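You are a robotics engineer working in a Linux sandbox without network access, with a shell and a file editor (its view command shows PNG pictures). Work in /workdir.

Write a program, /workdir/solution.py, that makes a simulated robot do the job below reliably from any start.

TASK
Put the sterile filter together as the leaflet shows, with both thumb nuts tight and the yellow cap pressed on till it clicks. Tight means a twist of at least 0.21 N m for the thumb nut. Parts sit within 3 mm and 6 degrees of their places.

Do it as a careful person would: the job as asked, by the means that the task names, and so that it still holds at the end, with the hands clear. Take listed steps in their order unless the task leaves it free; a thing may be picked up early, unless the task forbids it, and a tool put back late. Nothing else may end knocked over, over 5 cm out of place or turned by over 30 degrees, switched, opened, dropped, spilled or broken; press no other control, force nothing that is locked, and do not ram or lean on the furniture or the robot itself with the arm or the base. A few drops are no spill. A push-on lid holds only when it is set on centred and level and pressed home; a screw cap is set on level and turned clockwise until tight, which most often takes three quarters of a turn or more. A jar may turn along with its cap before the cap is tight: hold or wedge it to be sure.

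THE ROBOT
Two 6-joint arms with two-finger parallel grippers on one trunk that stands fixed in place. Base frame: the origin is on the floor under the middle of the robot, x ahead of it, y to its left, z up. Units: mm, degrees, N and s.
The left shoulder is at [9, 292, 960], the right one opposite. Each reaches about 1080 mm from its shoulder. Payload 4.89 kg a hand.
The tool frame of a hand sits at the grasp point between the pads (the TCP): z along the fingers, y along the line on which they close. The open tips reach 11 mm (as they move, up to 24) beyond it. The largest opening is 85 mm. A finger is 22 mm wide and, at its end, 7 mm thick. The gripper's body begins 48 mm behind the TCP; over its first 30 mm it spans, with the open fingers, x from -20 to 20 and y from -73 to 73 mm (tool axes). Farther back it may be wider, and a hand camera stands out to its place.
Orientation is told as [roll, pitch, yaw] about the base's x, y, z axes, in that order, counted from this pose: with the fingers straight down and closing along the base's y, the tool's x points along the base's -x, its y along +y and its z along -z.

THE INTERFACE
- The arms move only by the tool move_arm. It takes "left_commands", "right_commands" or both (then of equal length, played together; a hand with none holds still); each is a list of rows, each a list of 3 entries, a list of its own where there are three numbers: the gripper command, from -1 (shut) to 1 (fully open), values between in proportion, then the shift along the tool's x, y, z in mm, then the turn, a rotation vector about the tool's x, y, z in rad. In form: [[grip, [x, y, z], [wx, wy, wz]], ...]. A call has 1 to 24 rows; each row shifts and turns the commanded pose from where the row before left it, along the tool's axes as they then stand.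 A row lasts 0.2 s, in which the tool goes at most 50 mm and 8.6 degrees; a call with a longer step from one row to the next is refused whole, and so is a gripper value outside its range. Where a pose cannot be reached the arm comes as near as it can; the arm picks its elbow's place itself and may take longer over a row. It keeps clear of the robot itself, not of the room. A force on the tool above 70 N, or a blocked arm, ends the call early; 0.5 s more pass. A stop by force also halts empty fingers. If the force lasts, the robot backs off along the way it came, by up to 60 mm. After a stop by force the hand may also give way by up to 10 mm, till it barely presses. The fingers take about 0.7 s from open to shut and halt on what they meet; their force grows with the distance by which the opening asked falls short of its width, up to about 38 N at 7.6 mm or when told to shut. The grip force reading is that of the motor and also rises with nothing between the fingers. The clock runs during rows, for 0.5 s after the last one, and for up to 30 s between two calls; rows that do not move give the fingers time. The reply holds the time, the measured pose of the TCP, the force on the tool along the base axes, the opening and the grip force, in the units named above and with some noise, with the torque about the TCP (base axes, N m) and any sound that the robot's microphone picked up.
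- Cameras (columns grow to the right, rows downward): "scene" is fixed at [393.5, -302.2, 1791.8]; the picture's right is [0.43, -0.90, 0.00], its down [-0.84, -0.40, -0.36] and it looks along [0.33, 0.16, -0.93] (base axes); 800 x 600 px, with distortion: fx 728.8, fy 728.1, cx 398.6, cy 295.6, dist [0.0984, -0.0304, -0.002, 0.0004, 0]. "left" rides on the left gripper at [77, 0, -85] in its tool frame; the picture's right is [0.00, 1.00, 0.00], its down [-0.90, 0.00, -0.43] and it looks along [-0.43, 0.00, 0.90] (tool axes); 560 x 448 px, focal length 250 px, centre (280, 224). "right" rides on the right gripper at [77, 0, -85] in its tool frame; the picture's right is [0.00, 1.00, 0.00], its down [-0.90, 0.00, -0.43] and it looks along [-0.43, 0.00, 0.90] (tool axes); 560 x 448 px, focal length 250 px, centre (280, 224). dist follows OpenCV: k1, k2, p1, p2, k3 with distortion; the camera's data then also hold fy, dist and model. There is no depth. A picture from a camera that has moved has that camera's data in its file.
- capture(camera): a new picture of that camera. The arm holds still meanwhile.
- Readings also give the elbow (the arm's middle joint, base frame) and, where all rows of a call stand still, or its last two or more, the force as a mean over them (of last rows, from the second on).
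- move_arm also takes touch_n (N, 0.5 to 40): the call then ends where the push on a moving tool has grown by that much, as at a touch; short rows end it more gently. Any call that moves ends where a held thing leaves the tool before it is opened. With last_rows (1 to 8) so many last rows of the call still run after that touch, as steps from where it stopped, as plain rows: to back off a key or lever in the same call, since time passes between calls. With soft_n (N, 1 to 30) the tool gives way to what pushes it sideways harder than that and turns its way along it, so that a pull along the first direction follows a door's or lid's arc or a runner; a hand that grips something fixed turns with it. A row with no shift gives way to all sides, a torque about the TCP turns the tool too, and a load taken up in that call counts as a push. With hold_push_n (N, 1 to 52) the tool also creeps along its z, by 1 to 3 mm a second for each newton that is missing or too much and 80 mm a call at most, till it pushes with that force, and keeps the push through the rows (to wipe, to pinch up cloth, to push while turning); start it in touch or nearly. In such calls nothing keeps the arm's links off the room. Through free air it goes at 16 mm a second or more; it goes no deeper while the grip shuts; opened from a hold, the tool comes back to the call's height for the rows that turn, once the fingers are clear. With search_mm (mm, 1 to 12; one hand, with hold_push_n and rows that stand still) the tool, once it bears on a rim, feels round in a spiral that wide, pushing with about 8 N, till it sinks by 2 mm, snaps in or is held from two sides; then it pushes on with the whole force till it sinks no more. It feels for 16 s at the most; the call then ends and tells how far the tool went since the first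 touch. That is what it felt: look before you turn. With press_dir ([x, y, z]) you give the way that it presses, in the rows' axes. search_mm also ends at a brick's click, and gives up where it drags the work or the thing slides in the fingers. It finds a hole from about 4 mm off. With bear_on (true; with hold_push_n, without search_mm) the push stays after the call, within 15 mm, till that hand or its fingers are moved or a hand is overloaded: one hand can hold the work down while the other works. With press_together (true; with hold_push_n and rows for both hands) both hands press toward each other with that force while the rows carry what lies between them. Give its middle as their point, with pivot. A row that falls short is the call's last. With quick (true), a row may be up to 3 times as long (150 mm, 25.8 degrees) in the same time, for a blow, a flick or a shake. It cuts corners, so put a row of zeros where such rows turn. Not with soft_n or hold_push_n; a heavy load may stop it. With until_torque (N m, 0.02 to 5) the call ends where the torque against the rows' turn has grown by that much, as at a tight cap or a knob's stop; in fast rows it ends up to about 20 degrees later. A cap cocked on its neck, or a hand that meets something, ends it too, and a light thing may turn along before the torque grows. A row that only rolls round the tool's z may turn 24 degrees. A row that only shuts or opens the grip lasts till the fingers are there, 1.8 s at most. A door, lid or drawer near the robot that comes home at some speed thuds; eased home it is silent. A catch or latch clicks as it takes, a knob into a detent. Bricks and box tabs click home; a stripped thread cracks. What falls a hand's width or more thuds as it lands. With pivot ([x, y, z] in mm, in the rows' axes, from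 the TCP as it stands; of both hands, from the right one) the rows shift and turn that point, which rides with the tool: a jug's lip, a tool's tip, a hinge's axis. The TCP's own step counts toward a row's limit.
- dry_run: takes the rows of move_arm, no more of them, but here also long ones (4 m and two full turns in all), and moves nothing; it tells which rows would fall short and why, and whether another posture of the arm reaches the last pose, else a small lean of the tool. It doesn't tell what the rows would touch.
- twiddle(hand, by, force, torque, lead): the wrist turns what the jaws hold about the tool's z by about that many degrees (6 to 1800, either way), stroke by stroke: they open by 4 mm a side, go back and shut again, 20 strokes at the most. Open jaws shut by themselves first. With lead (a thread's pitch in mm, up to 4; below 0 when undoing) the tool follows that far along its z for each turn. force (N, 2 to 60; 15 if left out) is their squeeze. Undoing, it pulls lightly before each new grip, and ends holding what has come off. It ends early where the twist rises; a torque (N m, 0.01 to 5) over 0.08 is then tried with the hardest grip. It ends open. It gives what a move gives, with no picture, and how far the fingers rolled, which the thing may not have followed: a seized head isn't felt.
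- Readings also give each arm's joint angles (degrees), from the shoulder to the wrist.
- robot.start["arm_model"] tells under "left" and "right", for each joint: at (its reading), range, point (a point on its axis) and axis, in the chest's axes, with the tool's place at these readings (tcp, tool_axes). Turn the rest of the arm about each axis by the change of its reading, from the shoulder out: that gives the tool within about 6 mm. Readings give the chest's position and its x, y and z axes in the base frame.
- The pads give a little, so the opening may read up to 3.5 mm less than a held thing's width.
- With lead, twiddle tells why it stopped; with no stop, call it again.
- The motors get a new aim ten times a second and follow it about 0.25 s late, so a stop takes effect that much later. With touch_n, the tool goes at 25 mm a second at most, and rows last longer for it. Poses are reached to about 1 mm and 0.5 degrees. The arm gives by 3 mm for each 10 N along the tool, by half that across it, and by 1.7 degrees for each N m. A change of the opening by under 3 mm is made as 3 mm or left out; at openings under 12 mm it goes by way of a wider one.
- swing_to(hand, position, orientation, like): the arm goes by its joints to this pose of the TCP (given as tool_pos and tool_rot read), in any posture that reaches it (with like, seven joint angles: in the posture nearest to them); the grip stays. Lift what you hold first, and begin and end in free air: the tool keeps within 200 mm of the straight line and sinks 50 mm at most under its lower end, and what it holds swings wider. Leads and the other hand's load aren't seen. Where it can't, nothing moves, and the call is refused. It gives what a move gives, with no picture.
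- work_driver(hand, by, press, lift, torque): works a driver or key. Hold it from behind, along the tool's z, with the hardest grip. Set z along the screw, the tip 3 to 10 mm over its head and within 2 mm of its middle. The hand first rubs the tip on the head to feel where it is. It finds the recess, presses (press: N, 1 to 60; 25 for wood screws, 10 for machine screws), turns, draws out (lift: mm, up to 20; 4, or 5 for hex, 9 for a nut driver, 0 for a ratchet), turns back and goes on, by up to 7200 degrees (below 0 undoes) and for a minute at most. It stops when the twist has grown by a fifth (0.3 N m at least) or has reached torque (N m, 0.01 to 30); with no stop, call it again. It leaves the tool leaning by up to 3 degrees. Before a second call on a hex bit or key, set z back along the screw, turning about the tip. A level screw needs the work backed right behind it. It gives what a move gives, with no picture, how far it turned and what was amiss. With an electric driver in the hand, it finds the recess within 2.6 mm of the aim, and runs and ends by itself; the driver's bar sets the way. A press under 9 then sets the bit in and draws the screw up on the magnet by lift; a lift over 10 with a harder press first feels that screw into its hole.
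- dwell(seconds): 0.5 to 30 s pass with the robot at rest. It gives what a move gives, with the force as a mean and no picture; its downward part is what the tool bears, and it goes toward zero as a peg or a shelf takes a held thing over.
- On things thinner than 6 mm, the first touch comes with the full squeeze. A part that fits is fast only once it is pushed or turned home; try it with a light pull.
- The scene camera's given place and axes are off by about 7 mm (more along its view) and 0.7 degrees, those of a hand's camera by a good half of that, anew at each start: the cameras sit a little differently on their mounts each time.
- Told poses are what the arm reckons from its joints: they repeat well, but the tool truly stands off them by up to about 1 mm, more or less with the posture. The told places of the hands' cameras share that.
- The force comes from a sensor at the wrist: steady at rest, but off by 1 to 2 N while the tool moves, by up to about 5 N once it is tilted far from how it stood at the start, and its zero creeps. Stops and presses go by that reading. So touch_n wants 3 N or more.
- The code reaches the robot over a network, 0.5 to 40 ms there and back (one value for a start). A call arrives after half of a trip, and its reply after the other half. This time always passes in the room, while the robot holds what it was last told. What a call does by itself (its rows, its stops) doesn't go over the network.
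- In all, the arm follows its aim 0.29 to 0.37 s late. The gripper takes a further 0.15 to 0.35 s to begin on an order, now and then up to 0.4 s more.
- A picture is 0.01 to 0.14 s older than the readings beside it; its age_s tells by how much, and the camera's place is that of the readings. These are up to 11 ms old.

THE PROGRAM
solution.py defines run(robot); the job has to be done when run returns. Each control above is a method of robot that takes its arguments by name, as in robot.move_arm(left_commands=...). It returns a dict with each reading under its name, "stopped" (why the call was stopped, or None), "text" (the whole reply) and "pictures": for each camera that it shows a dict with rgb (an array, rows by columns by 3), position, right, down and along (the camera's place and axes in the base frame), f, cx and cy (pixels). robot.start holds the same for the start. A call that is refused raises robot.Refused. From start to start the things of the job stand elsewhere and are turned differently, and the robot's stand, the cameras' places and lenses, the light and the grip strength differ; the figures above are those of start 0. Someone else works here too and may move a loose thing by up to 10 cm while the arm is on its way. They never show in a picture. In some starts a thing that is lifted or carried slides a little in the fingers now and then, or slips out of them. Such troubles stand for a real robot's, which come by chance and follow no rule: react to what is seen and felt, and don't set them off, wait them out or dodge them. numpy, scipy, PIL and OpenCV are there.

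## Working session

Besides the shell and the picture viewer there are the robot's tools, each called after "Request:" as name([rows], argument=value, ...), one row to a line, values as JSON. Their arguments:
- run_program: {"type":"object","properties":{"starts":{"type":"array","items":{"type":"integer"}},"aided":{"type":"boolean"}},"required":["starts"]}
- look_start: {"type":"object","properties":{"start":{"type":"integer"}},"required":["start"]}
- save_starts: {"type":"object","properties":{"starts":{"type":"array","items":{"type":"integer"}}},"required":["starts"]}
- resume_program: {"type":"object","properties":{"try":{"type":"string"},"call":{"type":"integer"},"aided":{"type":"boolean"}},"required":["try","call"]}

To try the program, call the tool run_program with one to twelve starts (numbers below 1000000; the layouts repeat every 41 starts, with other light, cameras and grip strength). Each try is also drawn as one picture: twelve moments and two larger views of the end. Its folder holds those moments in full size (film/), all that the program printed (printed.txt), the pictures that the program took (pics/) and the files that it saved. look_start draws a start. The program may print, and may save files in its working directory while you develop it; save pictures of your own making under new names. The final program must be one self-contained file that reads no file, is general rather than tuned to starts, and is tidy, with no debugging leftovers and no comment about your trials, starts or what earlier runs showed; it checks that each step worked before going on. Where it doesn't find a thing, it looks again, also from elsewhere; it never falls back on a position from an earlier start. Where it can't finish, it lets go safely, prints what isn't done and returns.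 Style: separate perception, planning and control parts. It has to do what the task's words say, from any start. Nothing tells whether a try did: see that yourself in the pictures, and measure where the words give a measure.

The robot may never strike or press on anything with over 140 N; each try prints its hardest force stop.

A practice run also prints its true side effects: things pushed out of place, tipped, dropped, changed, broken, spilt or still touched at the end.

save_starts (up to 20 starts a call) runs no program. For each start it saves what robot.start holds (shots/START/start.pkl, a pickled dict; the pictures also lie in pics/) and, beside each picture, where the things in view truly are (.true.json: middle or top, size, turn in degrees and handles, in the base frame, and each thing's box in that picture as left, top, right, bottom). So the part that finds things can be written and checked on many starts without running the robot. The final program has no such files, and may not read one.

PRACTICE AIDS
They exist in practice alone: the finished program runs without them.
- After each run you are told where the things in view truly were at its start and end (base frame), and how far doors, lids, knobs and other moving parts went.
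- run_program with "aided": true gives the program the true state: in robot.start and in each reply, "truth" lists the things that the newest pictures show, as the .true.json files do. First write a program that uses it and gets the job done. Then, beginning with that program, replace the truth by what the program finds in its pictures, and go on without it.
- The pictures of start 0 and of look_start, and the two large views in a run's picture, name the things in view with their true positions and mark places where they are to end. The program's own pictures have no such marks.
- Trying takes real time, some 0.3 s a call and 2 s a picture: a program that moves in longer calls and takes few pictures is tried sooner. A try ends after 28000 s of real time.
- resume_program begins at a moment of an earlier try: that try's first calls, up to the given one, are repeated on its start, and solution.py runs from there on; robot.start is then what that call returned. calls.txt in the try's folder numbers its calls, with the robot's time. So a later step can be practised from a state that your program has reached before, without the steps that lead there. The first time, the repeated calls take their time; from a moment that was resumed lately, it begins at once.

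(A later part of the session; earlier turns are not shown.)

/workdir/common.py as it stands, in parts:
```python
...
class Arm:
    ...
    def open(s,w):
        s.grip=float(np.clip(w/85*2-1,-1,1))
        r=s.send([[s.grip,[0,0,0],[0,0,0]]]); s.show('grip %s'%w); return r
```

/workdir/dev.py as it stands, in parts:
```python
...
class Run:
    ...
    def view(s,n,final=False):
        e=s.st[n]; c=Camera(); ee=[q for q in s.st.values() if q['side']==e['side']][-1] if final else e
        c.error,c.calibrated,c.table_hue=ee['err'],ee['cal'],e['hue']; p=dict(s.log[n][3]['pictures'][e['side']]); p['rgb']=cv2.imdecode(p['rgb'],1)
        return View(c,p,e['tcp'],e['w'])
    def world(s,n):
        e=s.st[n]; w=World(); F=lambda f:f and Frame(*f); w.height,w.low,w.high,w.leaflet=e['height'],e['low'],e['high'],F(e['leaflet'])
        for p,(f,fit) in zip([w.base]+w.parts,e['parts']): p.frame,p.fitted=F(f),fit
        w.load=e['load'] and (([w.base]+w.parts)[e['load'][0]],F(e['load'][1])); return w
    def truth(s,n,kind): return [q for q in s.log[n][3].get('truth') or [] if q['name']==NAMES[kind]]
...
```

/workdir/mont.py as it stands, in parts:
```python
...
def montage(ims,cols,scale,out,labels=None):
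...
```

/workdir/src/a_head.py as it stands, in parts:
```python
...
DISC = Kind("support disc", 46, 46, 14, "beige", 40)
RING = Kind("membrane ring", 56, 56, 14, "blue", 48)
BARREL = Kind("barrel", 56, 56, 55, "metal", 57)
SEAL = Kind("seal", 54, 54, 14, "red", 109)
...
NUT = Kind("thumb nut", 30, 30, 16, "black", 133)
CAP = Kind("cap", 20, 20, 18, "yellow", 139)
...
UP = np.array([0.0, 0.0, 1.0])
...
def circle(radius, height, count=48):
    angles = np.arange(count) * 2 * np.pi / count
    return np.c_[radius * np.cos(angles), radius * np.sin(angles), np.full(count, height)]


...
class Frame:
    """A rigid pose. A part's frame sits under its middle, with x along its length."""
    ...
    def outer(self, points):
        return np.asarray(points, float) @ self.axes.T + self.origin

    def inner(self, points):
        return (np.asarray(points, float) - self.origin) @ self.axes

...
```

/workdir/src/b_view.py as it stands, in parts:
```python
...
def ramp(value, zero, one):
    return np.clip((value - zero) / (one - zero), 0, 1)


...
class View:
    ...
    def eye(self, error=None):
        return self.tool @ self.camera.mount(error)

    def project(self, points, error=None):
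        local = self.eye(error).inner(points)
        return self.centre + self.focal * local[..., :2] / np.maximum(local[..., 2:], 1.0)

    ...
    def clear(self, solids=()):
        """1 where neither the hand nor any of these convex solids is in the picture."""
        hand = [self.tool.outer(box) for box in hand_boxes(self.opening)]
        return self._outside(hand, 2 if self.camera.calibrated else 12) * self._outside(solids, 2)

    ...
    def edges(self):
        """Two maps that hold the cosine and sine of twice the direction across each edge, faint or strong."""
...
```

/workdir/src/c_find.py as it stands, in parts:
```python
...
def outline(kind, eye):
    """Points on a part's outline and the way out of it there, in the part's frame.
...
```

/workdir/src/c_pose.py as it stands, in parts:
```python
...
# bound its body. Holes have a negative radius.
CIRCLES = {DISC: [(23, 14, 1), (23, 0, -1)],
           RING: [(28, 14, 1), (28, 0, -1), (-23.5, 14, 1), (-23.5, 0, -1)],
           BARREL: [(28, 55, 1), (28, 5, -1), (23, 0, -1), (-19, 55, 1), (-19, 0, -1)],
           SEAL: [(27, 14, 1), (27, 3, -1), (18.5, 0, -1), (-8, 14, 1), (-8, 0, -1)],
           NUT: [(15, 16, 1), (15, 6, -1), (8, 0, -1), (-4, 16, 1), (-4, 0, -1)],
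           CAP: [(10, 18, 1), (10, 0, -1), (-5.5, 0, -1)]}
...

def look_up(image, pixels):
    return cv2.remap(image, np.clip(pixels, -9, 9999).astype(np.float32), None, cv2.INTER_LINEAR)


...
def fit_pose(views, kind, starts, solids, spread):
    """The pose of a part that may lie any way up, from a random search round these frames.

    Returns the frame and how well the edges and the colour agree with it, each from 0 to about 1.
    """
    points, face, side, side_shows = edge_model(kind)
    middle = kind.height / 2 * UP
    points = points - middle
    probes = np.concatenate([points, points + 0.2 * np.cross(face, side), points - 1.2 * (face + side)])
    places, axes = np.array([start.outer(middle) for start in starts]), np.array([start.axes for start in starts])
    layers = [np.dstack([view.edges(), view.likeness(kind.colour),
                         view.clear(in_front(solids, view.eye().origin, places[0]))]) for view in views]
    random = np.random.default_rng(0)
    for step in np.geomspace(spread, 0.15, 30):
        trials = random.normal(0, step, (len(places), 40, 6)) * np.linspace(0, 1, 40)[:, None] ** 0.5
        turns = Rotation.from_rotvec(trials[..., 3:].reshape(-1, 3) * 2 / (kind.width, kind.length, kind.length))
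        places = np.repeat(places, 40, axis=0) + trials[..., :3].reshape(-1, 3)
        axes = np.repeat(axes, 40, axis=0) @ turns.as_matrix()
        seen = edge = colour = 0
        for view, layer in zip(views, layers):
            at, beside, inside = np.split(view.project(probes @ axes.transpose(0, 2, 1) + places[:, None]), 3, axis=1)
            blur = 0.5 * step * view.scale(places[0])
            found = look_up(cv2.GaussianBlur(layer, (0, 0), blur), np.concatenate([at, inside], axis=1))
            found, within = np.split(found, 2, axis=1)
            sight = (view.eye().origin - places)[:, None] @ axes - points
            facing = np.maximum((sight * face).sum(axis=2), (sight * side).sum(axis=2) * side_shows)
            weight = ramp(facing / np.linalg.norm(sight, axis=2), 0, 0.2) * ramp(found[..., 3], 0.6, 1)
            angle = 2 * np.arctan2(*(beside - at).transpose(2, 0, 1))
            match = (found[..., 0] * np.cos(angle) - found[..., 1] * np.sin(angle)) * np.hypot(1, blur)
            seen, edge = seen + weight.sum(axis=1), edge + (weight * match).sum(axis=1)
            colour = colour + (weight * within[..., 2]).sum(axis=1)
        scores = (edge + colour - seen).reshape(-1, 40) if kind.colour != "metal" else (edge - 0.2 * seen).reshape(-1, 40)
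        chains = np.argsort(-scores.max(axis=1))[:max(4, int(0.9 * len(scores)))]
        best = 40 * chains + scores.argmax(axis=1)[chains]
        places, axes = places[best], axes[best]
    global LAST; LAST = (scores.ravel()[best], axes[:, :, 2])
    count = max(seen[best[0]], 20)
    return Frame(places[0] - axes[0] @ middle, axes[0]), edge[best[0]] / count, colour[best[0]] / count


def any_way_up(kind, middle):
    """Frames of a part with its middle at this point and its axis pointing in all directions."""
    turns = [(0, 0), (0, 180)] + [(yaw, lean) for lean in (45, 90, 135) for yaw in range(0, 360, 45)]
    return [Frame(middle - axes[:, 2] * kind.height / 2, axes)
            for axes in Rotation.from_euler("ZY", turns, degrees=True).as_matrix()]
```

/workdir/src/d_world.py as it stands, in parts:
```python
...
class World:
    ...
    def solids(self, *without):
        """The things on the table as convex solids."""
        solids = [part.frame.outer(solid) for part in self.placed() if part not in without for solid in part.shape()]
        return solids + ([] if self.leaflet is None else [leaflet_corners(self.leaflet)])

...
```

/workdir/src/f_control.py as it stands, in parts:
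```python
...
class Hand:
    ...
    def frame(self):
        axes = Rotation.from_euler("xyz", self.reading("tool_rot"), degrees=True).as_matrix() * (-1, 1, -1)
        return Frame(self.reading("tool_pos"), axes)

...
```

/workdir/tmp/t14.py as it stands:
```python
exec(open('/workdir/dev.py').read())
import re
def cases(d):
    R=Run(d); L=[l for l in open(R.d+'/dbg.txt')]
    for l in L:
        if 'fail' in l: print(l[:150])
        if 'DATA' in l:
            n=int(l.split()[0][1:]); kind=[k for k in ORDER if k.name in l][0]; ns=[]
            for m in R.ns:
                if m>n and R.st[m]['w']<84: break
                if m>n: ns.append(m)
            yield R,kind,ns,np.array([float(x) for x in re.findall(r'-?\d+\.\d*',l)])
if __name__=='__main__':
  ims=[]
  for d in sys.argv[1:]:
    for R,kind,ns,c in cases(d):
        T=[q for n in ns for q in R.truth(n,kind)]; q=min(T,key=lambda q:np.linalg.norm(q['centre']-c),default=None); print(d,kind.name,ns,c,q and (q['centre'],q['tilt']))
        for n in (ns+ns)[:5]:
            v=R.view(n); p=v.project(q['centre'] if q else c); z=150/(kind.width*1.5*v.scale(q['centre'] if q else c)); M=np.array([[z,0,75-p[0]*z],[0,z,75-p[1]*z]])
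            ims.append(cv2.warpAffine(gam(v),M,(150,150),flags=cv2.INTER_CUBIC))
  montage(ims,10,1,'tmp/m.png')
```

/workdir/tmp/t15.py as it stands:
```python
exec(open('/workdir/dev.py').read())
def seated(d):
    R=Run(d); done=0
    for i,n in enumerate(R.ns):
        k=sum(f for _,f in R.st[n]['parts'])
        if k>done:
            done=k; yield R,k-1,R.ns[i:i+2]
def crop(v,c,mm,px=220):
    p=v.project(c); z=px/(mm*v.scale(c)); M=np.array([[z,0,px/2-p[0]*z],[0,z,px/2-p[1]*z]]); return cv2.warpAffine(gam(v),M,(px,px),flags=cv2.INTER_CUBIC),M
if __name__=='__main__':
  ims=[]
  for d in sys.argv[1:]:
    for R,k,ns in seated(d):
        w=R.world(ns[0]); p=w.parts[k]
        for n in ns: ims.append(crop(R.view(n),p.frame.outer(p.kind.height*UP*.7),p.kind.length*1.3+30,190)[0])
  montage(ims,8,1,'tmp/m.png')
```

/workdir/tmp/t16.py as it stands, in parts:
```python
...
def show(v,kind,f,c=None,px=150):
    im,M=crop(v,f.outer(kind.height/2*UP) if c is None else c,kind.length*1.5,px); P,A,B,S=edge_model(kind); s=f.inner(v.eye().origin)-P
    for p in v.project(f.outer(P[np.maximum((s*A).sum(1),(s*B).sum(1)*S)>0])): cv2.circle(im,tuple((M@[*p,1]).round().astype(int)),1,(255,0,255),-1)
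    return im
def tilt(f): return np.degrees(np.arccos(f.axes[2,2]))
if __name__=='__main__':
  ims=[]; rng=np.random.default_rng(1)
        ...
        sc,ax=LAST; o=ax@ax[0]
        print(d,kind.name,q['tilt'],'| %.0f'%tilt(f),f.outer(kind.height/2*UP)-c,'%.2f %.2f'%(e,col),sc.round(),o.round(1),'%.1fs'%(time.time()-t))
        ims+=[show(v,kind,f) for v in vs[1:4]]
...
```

View /workdir/tmp/m.png

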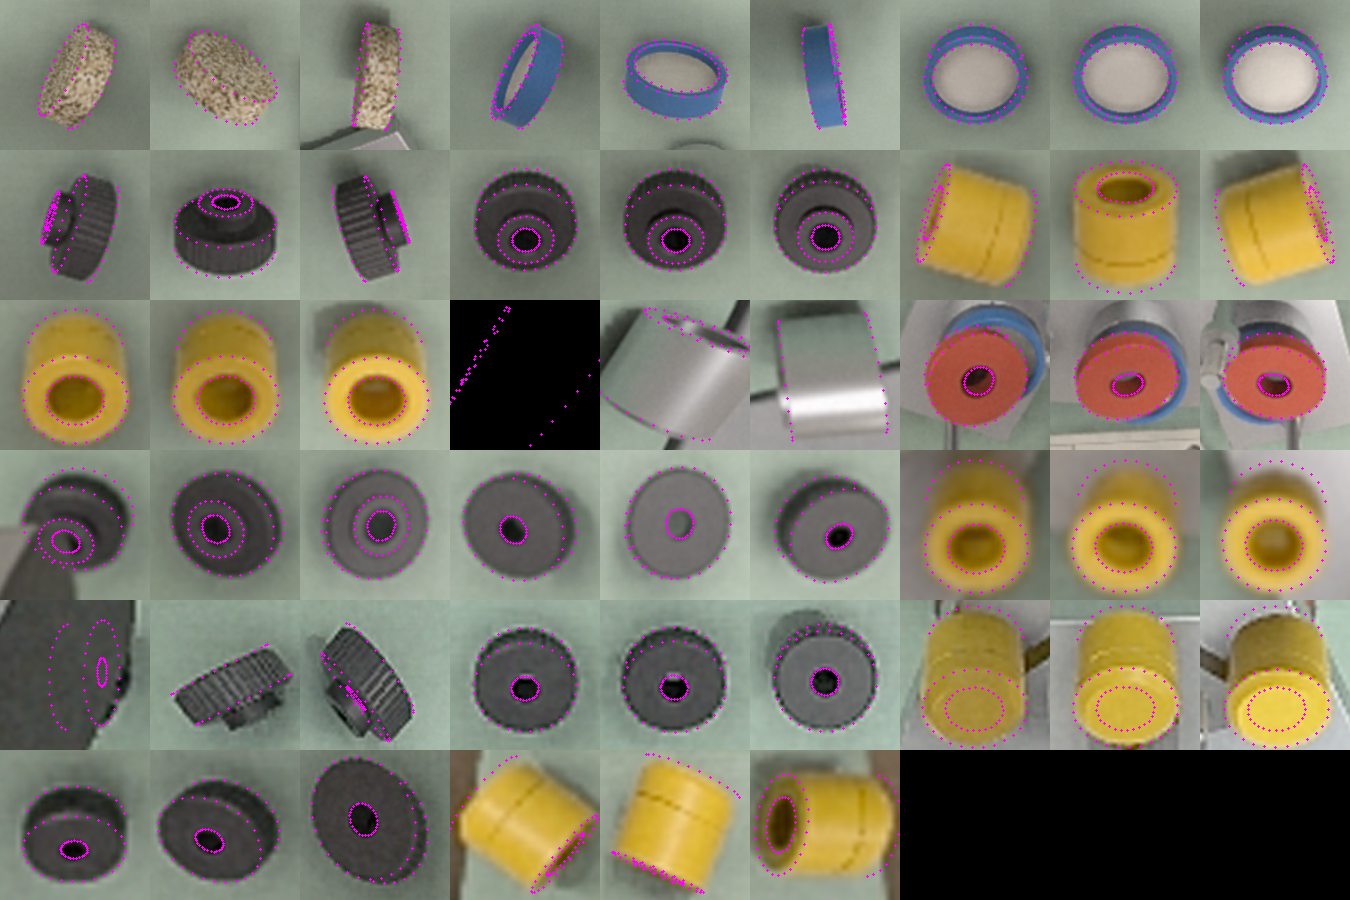

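```bash
cd /workdir; cat > tmp/t17.py <<'E'
exec(open('/workdir/tmp/t16.py').read().split("if __name__==")[0])
def resp(kind,items):
    rs=np.arange(2,kind.width/2+3,0.25); zs=np.arange(-3,kind.height+3,0.25 if kind is not BARREL else .5); W=circle(1,0,48); T=np.cross(UP,W); out=0; cnt=0
    for v,f in items:
        P=rs[None,:,None,None]*W+zs[:,None,None,None]*UP; a=v.project(f.outer(P)).reshape(-1,48,2); b=v.project(f.outer(P+.2*T)).reshape(-1,48,2)
        F=look_up(np.dstack([v.edges(),v.clear()]),a); ang=2*np.arctan2(*(b-a).transpose(2,0,1)); m=(F[...,0]*np.cos(ang)-F[...,1]*np.sin(ang))*F[...,2]
        near=(W@f.inner(v.eye().origin))>kind.width/2
        out=out+np.array([m[:,near].sum(1),m[:,~near].sum(1)]); cnt=cnt+np.array([F[:,near,2].sum(1),F[:,~near,2].sum(1)])
    for name,o in (('all',out.sum(0)/cnt.sum(0)),('near',out[0]/cnt[0]),('far',out[1]/cnt[1])):
        o=o.reshape(len(zs),len(rs)); pk=np.argwhere((o==ndimage.maximum_filter(o,7))&(o>.25)); pk=sorted(pk,key=lambda p:-o[tuple(p)])[:6]
        print('  ',name,[(float(rs[j]),float(zs[i]),round(float(o[i,j]),2)) for i,j in pk])
up={}
for d in ['016_start13','016_start4','016_start22','016_start60']:
    for R,k,ns in seated(d):
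        p=R.world(ns[0]).parts[k]; up.setdefault(p.kind,[]).extend((R.view(n),p.frame) for n in ns)
for k,it in up.items():
    if k.is_round: print(k.name,'seated'); resp(k,it)
for R,kind,ns,c in cases('019_start19'):
    ns=ns[:5]; q=R.truth(ns[2],kind); q=min(q,key=lambda q:np.linalg.norm(q['centre']-c)); vs=[R.view(n) for n in ns]; H=R.world(ns[0]).height
    f,e,col=fit_pose(vs,kind,any_way_up(kind,np.array(q['centre'])),[],kind.width/8)
    if q['tilt']==180: f=Frame(np.r_[f.outer(kind.height/2*UP)[:2],H+kind.height],np.diag([1,-1,-1.]))
    print(kind.name,q['tilt'],H); resp(kind,[(v,f) for v in vs])
E
python3 tmp/t17.py
```

```text
support disc seated
   all [(25.0, 5.75, 0.64)]
   near [(25.25, 6.5, 0.7), (25.0, 4.5, 0.69), (22.75, 11.5, 0.55), (22.5, 10.0, 0.55), (21.75, 6.25, 0.55), (24.25, 16.75, 0.55)]
   far [(24.5, 9.5, 0.64)]
membrane ring seated
   all [(23.25, 11.75, 0.68), (28.0, 13.25, 0.6), (28.25, 12.25, 0.6), (29.75, -3.0, 0.52), (20.25, -0.5, 0.39), (18.0, 11.0, 0.32)]
   near [(23.5, 15.0, 0.74), (23.25, 13.75, 0.74), (23.0, 12.25, 0.74), (27.0, 0.0, 0.69), (27.25, 2.0, 0.69), (27.5, 3.5, 0.69)]
   far [(23.5, 10.5, 0.67), (27.5, 15.75, 0.62), (29.5, -3.0, 0.58), (19.0, 4.75, 0.34)]
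barrel seated
   all [(19.75, 53.5, 0.79), (18.5, 2.0, 0.59), (17.25, 17.0, 0.57), (15.5, 39.5, 0.56), (27.75, 54.5, 0.52), (22.0, 33.5, 0.51)]
   near [(20.0, 55.5, 0.83), (27.75, 54.5, 0.76), (27.0, 51.0, 0.75), (27.75, -3.0, 0.67)]
   far [(20.0, 52.0, 0.79), (18.5, 1.5, 0.69), (16.75, 23.0, 0.61), (16.5, 25.5, 0.6), (14.25, 57.5, 0.51), (27.5, 55.0, 0.47)]
seal seated
   all [(9.5, 12.5, 0.72), (27.0, 10.5, 0.72), (9.75, 0.0, 0.53)]
   near [(26.5, 1.75, 0.73), (26.75, 3.0, 0.72), (9.0, 9.5, 0.63)]
   far [(9.25, 13.5, 0.77), (26.75, 11.5, 0.76), (9.75, -0.25, 0.65)]
thumb nut seated
   all [(16.0, 11.0, 0.8), (3.25, 13.5, 0.77)]
   near [(15.0, 5.5, 0.85), (15.25, 6.5, 0.85), (3.0, 13.0, 0.75)]
   far [(15.25, 13.25, 0.89), (3.25, 13.5, 0.79)]
cap seated
   all [(9.5, 16.0, 0.69), (10.25, 4.0, 0.51), (10.75, -3.0, 0.48)]
   near [(9.5, 15.75, 0.49), (9.25, 0.25, 0.47), (11.0, -3.0, 0.46)]
   far [(9.5, 16.25, 0.75)]
support disc 90 739.0899311210165
   all [(22.5, 14.0, 0.31)]
   near [(23.0, 14.0, 0.35), (22.25, -0.25, 0.28), (2.75, 9.75, 0.27)]
   far [(22.25, 14.0, 0.29)]
#60 fail AttributeError("'NoneType' object has no attribute 'opening'")

membrane ring 90 739.0899311210165
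   all [(27.25, 0.0, 0.56), (27.5, 14.0, 0.51), (2.0, -0.5, 0.32), (19.5, 10.25, 0.25)]
   near [(27.5, 13.75, 0.76), (26.5, -0.5, 0.69), (2.0, -0.5, 0.41), (2.0, 16.75, 0.36), (15.25, 7.75, 0.28), (10.0, 5.0, 0.27)]
   far [(27.75, 0.5, 0.5), (26.0, 7.0, 0.41), (21.0, 4.0, 0.35), (14.25, -0.5, 0.31), (18.25, 11.0, 0.3), (27.25, 14.25, 0.3)]
membrane ring 180 739.0899311210165
   all [(23.0, 4.25, 0.8), (28.0, 13.0, 0.65), (25.5, -3.0, 0.61), (28.0, 0.75, 0.61), (30.75, 5.75, 0.53), (19.25, -1.0, 0.48)]
   near [(23.75, 1.5, 0.83), (27.75, 14.25, 0.71), (28.25, 0.25, 0.51), (17.25, 2.25, 0.33), (30.75, 16.75, 0.33)]
   far [(23.75, 6.0, 0.84), (28.25, 1.25, 0.68), (17.5, 5.75, 0.32)]
#159 fail Trouble('the barrel could not be gripped')

#200 fail Trouble('the seal could not be gripped')

thumb nut 90 739.0899311210165
   all [(14.5, 15.5, 0.45), (6.75, -0.5, 0.44), (14.75, 5.75, 0.4), (2.0, 18.75, 0.33), (8.5, 18.0, 0.33)]
   near [(14.25, 15.75, 0.72), (6.75, -0.5, 0.62), (14.25, 5.25, 0.46), (2.0, 18.5, 0.39)]
   far [(15.0, 6.0, 0.37), (6.25, 18.75, 0.35), (4.0, -0.5, 0.31), (2.0, -0.5, 0.3), (7.0, -0.25, 0.3)]
thumb nut 180 739.0899311210165
   all [(16.5, 10.0, 0.81), (4.25, 1.0, 0.81), (6.5, 4.75, 0.52), (10.0, -1.75, 0.47), (11.25, 0.0, 0.46), (11.75, 12.75, 0.26)]
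   near [(15.25, 14.75, 0.88), (4.25, 1.0, 0.8), (7.5, 3.0, 0.56), (8.25, 6.5, 0.51), (15.25, 2.25, 0.44), (12.5, 11.25, 0.38)]
   far [(15.25, 7.0, 0.99), (4.5, 1.25, 0.82)]
cap 90 739.0899311210165
   all [(9.25, 0.5, 0.38), (9.25, 16.25, 0.32), (2.0, 20.5, 0.31), (7.5, 18.0, 0.3)]
   near [(7.75, -0.75, 0.49), (9.5, 16.5, 0.48), (7.5, 18.0, 0.47), (2.0, 20.5, 0.3)]
   far [(9.5, 1.0, 0.32), (2.0, 20.5, 0.32), (5.0, 0.5, 0.25)]
cap 180 739.0899311210165
   all [(5.25, 1.0, 0.8), (10.0, 0.5, 0.55), (7.5, -2.75, 0.53), (7.5, 4.25, 0.45), (11.75, 10.5, 0.39), (7.75, 20.5, 0.35)]
   near [(5.25, 1.0, 0.85), (8.75, 17.5, 0.65), (10.0, 0.5, 0.48), (12.75, 20.0, 0.38)]
   far [(5.5, 1.25, 0.75), (10.0, 0.25, 0.62)]
```

```bash
cd /workdir; python3 - <<'E'
s=open('/workdir/src/c_pose.py').read()
a=s.index('CIRCLES = {'); b=s.index('def look_up')
s=s[:a]+'''CIRCLES = {DISC: [(22.7, 13.7, 1), (22.7, 0.3, -1)],
           RING: [(27.7, 13.7, 1), (27.7, 0.3, -1), (-23.5, 14, 1), (-23.5, 0, -1), (-23.5, 10, 1), (-23.5, 6, -1)],
           BARREL: [(27.8, 54.5, 1), (27.8, 5, -1), (23, 0, -1), (-19.7, 54, 1), (-19, 0, -1)],
           SEAL: [(26.6, 13, 1), (26.6, 3, -1), (18.5, 0, -1), (-9.5, 13.5, 1), (-9.5, 0, -1)],
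           NUT: [(14.9, 15.2, 1), (14.9, 6.2, -1), (7.5, 0, -1), (-3.8, 15, 1), (-4.2, 0.5, -1)],
           CAP: [(9.6, 16.3, 1), (9.6, 0.5, -1), (7.5, 18, 1), (-5.3, 0.8, -1)]}


def edge_model(kind):
    """Points on a part's edges, the normals of the face and the side there, and how far from behind they show."""
    if not kind.is_round:
        points, normals = outline(kind, UP)
        return points, np.tile(UP, (len(points), 1)), normals, np.ones(len(points))
    rows = [(abs(radius) * way + height * UP, facing * UP, np.sign(radius) * way, 2 if index < 2 else 0.5 * (radius > 0))
            for index, (radius, height, facing) in enumerate(CIRCLES[kind]) for way in circle(1, 0, 28)]
    return tuple(map(np.array, zip(*rows)))


'''+s[b:]
s=s.replace('''            facing = np.maximum((sight * face).sum(axis=2), (sight * side).sum(axis=2) * side_shows)
            weight = ramp(facing / np.linalg.norm(sight, axis=2), 0, 0.2) * ramp(found[..., 3], 0.6, 1)
''','''            on_face, on_side = ((sight * normal).sum(axis=2) / np.linalg.norm(sight, axis=2) for normal in (face, side))
            facing = np.maximum(on_face, np.minimum(on_side, on_face + overhang))
            weight = ramp(facing, 0, 0.2) * ramp(found[..., 3], 0.6, 1)
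''').replace('side_shows = edge','overhang = edge')
s=s.replace('''(edge + colour - seen).reshape(-1, 40) if kind.colour != "metal" else (edge - 0.2 * seen).reshape(-1, 40)''','''(edge - BL * seen - (0.1 if kind.colour == "metal" else CW) * (seen - colour)).reshape(-1, 40)''')
s=s.replace('weight * within[..., 2]','weight * ramp(within[..., 2], 0, 0.5)')
s=s.replace('''        places, axes = places[best], axes[best]
''','''        places, axes = places[best], axes[best]
        if index == 12:
            places, axes = np.r_[places[:4], places[:4]], np.r_[axes[:4], axes[:4] * (1, -1, -1)]
            places[4:] += 2 * axes[:4, :, 2] * points[:56, 2].mean()
''').replace('for step in np.geomspace(spread, 0.15, 30):','for index, step in enumerate(np.geomspace(spread, 0.15, 30)):').replace('max(4, int(0.9','max(8, int(0.9')
s+='BL,CW=0.25,0.7\n'
open('/workdir/src/c_pose.py','w').write(s)
E
sed -i "s/sc.round(),o.round(1)/int(sc[0]),[int(x) for x in sc[o<.9][:1]]/" tmp/t16.py; sed -i "s/if 'fail' in l: print(l\[:150\])/pass/" tmp/t14.py
python3 tmp/t16.py 019_start19 019_start54 019_start48 019_start45
cat > tmp/t18.py <<'E'
exec(open('/workdir/tmp/t16.py').read().split("if __name__==")[0])
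ims=[]
for d in sys.argv[1:]:
    for R,k,ns in seated(d):
        w=R.world(ns[1]); p=w.parts[k]; vs=[R.view(n) for n in ns]; kind=p.kind; c=p.frame.outer(kind.height/2*UP)
        f,e,col=fit_pose(vs,kind,[p.frame]*8,w.solids(p),3); sc,ax=LAST; o=ax@ax[0]
        q=min([q for n in ns for q in R.truth(n,kind)],key=lambda q:np.linalg.norm(q['centre']-c))
        print(d,'%-13s'%kind.name,q['centre']-c,q['tilt'],'| %.0f'%tilt(f),f.outer(kind.height/2*UP)-c,'%.2f %.2f'%(e,col),int(sc[0]),[int(x) for x in sc[o<.9][:1]]); ims+=[show(v,kind,f) for v in vs]
montage(ims,8,1,'tmp/m.png')
E
python3 tmp/t18.py 016_start13 016_start4 016_start22 016_start60
```

```text
019_start19 support disc 90 | 90 [-0.16  0.08 -0.98] 0.34 0.97 13 [13] 1.6s
019_start19 membrane ring 90 | 91 [-1.07 -0.71 -1.05] 0.54 0.99 120 [110] 3.4s
019_start19 membrane ring 180 | 0 [-0.49 -1.05 -1.86] 0.66 1.00 193 [177] 3.4s
019_start19 thumb nut 90 | 90 [-0.64 -0.31 -1.18] 0.52 0.84 62 [-55] 2.9s
019_start19 thumb nut 180 | 179 [-0.28 -0.46 -1.21] 0.63 0.95 161 [72] 3.0s
019_start19 cap 90 | 91 [-1.01 -0.24 -1.29] 0.50 1.00 85 [53] 2.4s
019_start19 cap 180 | 180 [-0.64 -0.22 -1.06] 0.67 1.00 140 [97] 2.3s
019_start54 barrel 90 | 89 [-0.39  1.03 -1.  ] 0.45 0.48 28 [10] 3.0s
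019_start54 seal 13 | 13 [-0.03  0.73  0.13] 0.72 0.99 152 [102] 2.9s
019_start54 thumb nut 180 | 177 [ 0.08 -0.31 -0.9 ] 0.59 0.89 109 [61] 2.9s
019_start54 thumb nut 0 | 7 [ 1.06 -0.16  0.21] 0.72 0.86 108 [76] 2.9s
019_start54 cap 180 | 179 [ 0.59  0.34 -0.36] 0.56 0.96 91 [68] 2.3s
019_start48 thumb nut 90 | 88 [ 0.01 -0.23 -0.27] 0.51 0.77 29 [-1] 2.7s
019_start48 thumb nut 0 | 2 [0.09 0.47 0.54] 0.77 0.91 151 [106] 2.8s
019_start48 cap 0 | 0 [-0.1   0.12 -0.79] 0.60 0.96 110 [60] 2.3s
019_start45 thumb nut 0 | 3 [-0.11  0.43  0.93] 0.73 0.88 107 [72] 3.1s
019_start45 cap 90 | 92 [0.35 0.14 0.31] 0.50 0.99 78 [63] 2.5s
016_start13 support disc  [ 0.4  -0.42  0.29] 0 | 1 [-1.11  0.23  2.54] 0.53 0.98 16 [16]
016_start13 membrane ring [1.43 0.29 0.29] 0 | 1 [ 0.56  0.16 -1.62] 0.72 1.00 81 [80]
016_start13 barrel        [ 0.59 -0.54 -0.21] 0 | 2 [-0.51 -0.77  0.05] 0.75 1.00 59 [35]
016_start13 seal          [ 0.19 -0.68 -0.71] 0 | 1 [-0.14 -0.56 -0.48] 0.85 1.00 72 [57]
016_start13 head plate    [0.07 0.68 9.29] 0 | 1 [ 0.17  1.41 -2.56] 0.65 1.00 69 [13]
016_start13 thumb nut     [-0.73 -0.4   0.29] 0 | 6 [-0.94 -0.    0.03] 0.90 1.00 35 [33]
016_start13 thumb nut     [-0.14 -0.23  0.29] 0 | 9 [-0.84 -0.08  0.46] 0.86 1.00 34 [34]
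016_start13 cap           [0.07 0.68 0.29] 0 | 25 [-0.25  0.42  2.67] 0.76 1.00 10 [5]
016_start4 support disc  [ 0.84 -0.12  0.55] 0 | 10 [-0.23  0.09  3.38] 0.49 0.97 14 [13]
016_start4 membrane ring [ 0.82 -0.13  0.55] 0 | 2 [ 0.83 -0.29 -0.54] 0.67 1.00 74 [72]
016_start4 barrel        [ 0.89 -0.96  0.05] 0 | 2 [-0.82 -0.41  0.28] 0.71 1.00 54 [28]
016_start4 seal          [-0.15 -1.27 -0.45] 0 | 1 [-0.04 -1.21 -0.58] 0.78 1.00 63 [48]
016_start4 head plate    [0.75 0.01 9.55] 0 | 5 [ 0.49 -0.97 -1.87] 0.65 1.00 66 [14]
016_start4 thumb nut     [0.59 0.27 0.55] 0 | 4 [-0.54  0.61 -0.13] 0.82 1.00 31 [28]
016_start4 thumb nut     [-0.71  0.71  0.55] 0 | 8 [-0.69  0.3  -0.84] 0.80 1.00 31 [27]
016_start4 cap           [0.44 0.49 0.55] 0 | 23 [-0.22 -0.09  3.12] 0.53 0.96 5 [3]
016_start22 support disc  [0.32 0.67 1.16] 0 | 2 [-0.45  0.42  2.83] 0.59 0.99 21 [21]
016_start22 membrane ring [ 0.99 -0.04  1.16] 0 | 1 [ 1.35 -0.55 -2.25] 0.66 1.00 72 [70]
016_start22 barrel        [1.16 0.88 0.66] 0 | 2 [ 0.08 -0.09 -1.6 ] 0.66 0.98 49 [31]
016_start22 seal          [0.07 0.97 0.16] 0 | 0 [ 0.31 -0.14 -1.91] 0.79 1.00 65 [51]
016_start22 head plate    [-1.13  0.24 10.16] 0 | 3 [ 0.15  0.53 -2.28] 0.67 1.00 64 [11]
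016_start22 thumb nut     [-0.06  0.5   1.16] 0 | 8 [ 0.34 -0.44 -1.52] 0.81 1.00 30 [28]
016_start22 thumb nut     [0.09 0.9  1.16] 0 | 21 [ 1.12  1.61 -1.77] 0.86 1.00 32 [32]
016_start22 cap           [-0.4   0.58  1.16] 0 | 23 [-0.66  0.02  2.86] 0.44 0.78 4 [2]
016_start60 support disc  [-0.12  0.26 -0.21] 0 | 168 [-0.23 -0.42  2.36] 0.52 0.96 16 [16]
016_start60 membrane ring [ 0.97  0.05 -0.21] 0 | 2 [ 0.65  0.18 -0.93] 0.67 1.00 72 [70]
016_start60 barrel        [-0.25  0.24 -0.71] 0 | 2 [-0.83  1.19 -1.03] 0.68 0.98 50 [32]
016_start60 seal          [-1.14  0.26 -1.21] 0 | 1 [-0.96 -0.17 -0.3 ] 0.79 1.00 65 [49]
016_start60 head plate    [ 0.01 -0.74  8.79] 0 | 2 [-0.67  0.02 -2.15] 0.59 1.00 56 [7]
016_start60 thumb nut     [-0.09 -0.29 -0.21] 0 | 8 [-0.78 -0.57 -1.04] 0.84 1.00 31 [30]
016_start60 thumb nut     [ 0.12 -0.19 -0.21] 0 | 3 [ 0.01 -0.25 -0.68] 0.85 1.00 32 [30]
016_start60 cap           [-0.99 -0.74 -0.21] 0 | 25 [-0.18 -0.48  2.48] 0.36 0.75 3 [1]
```

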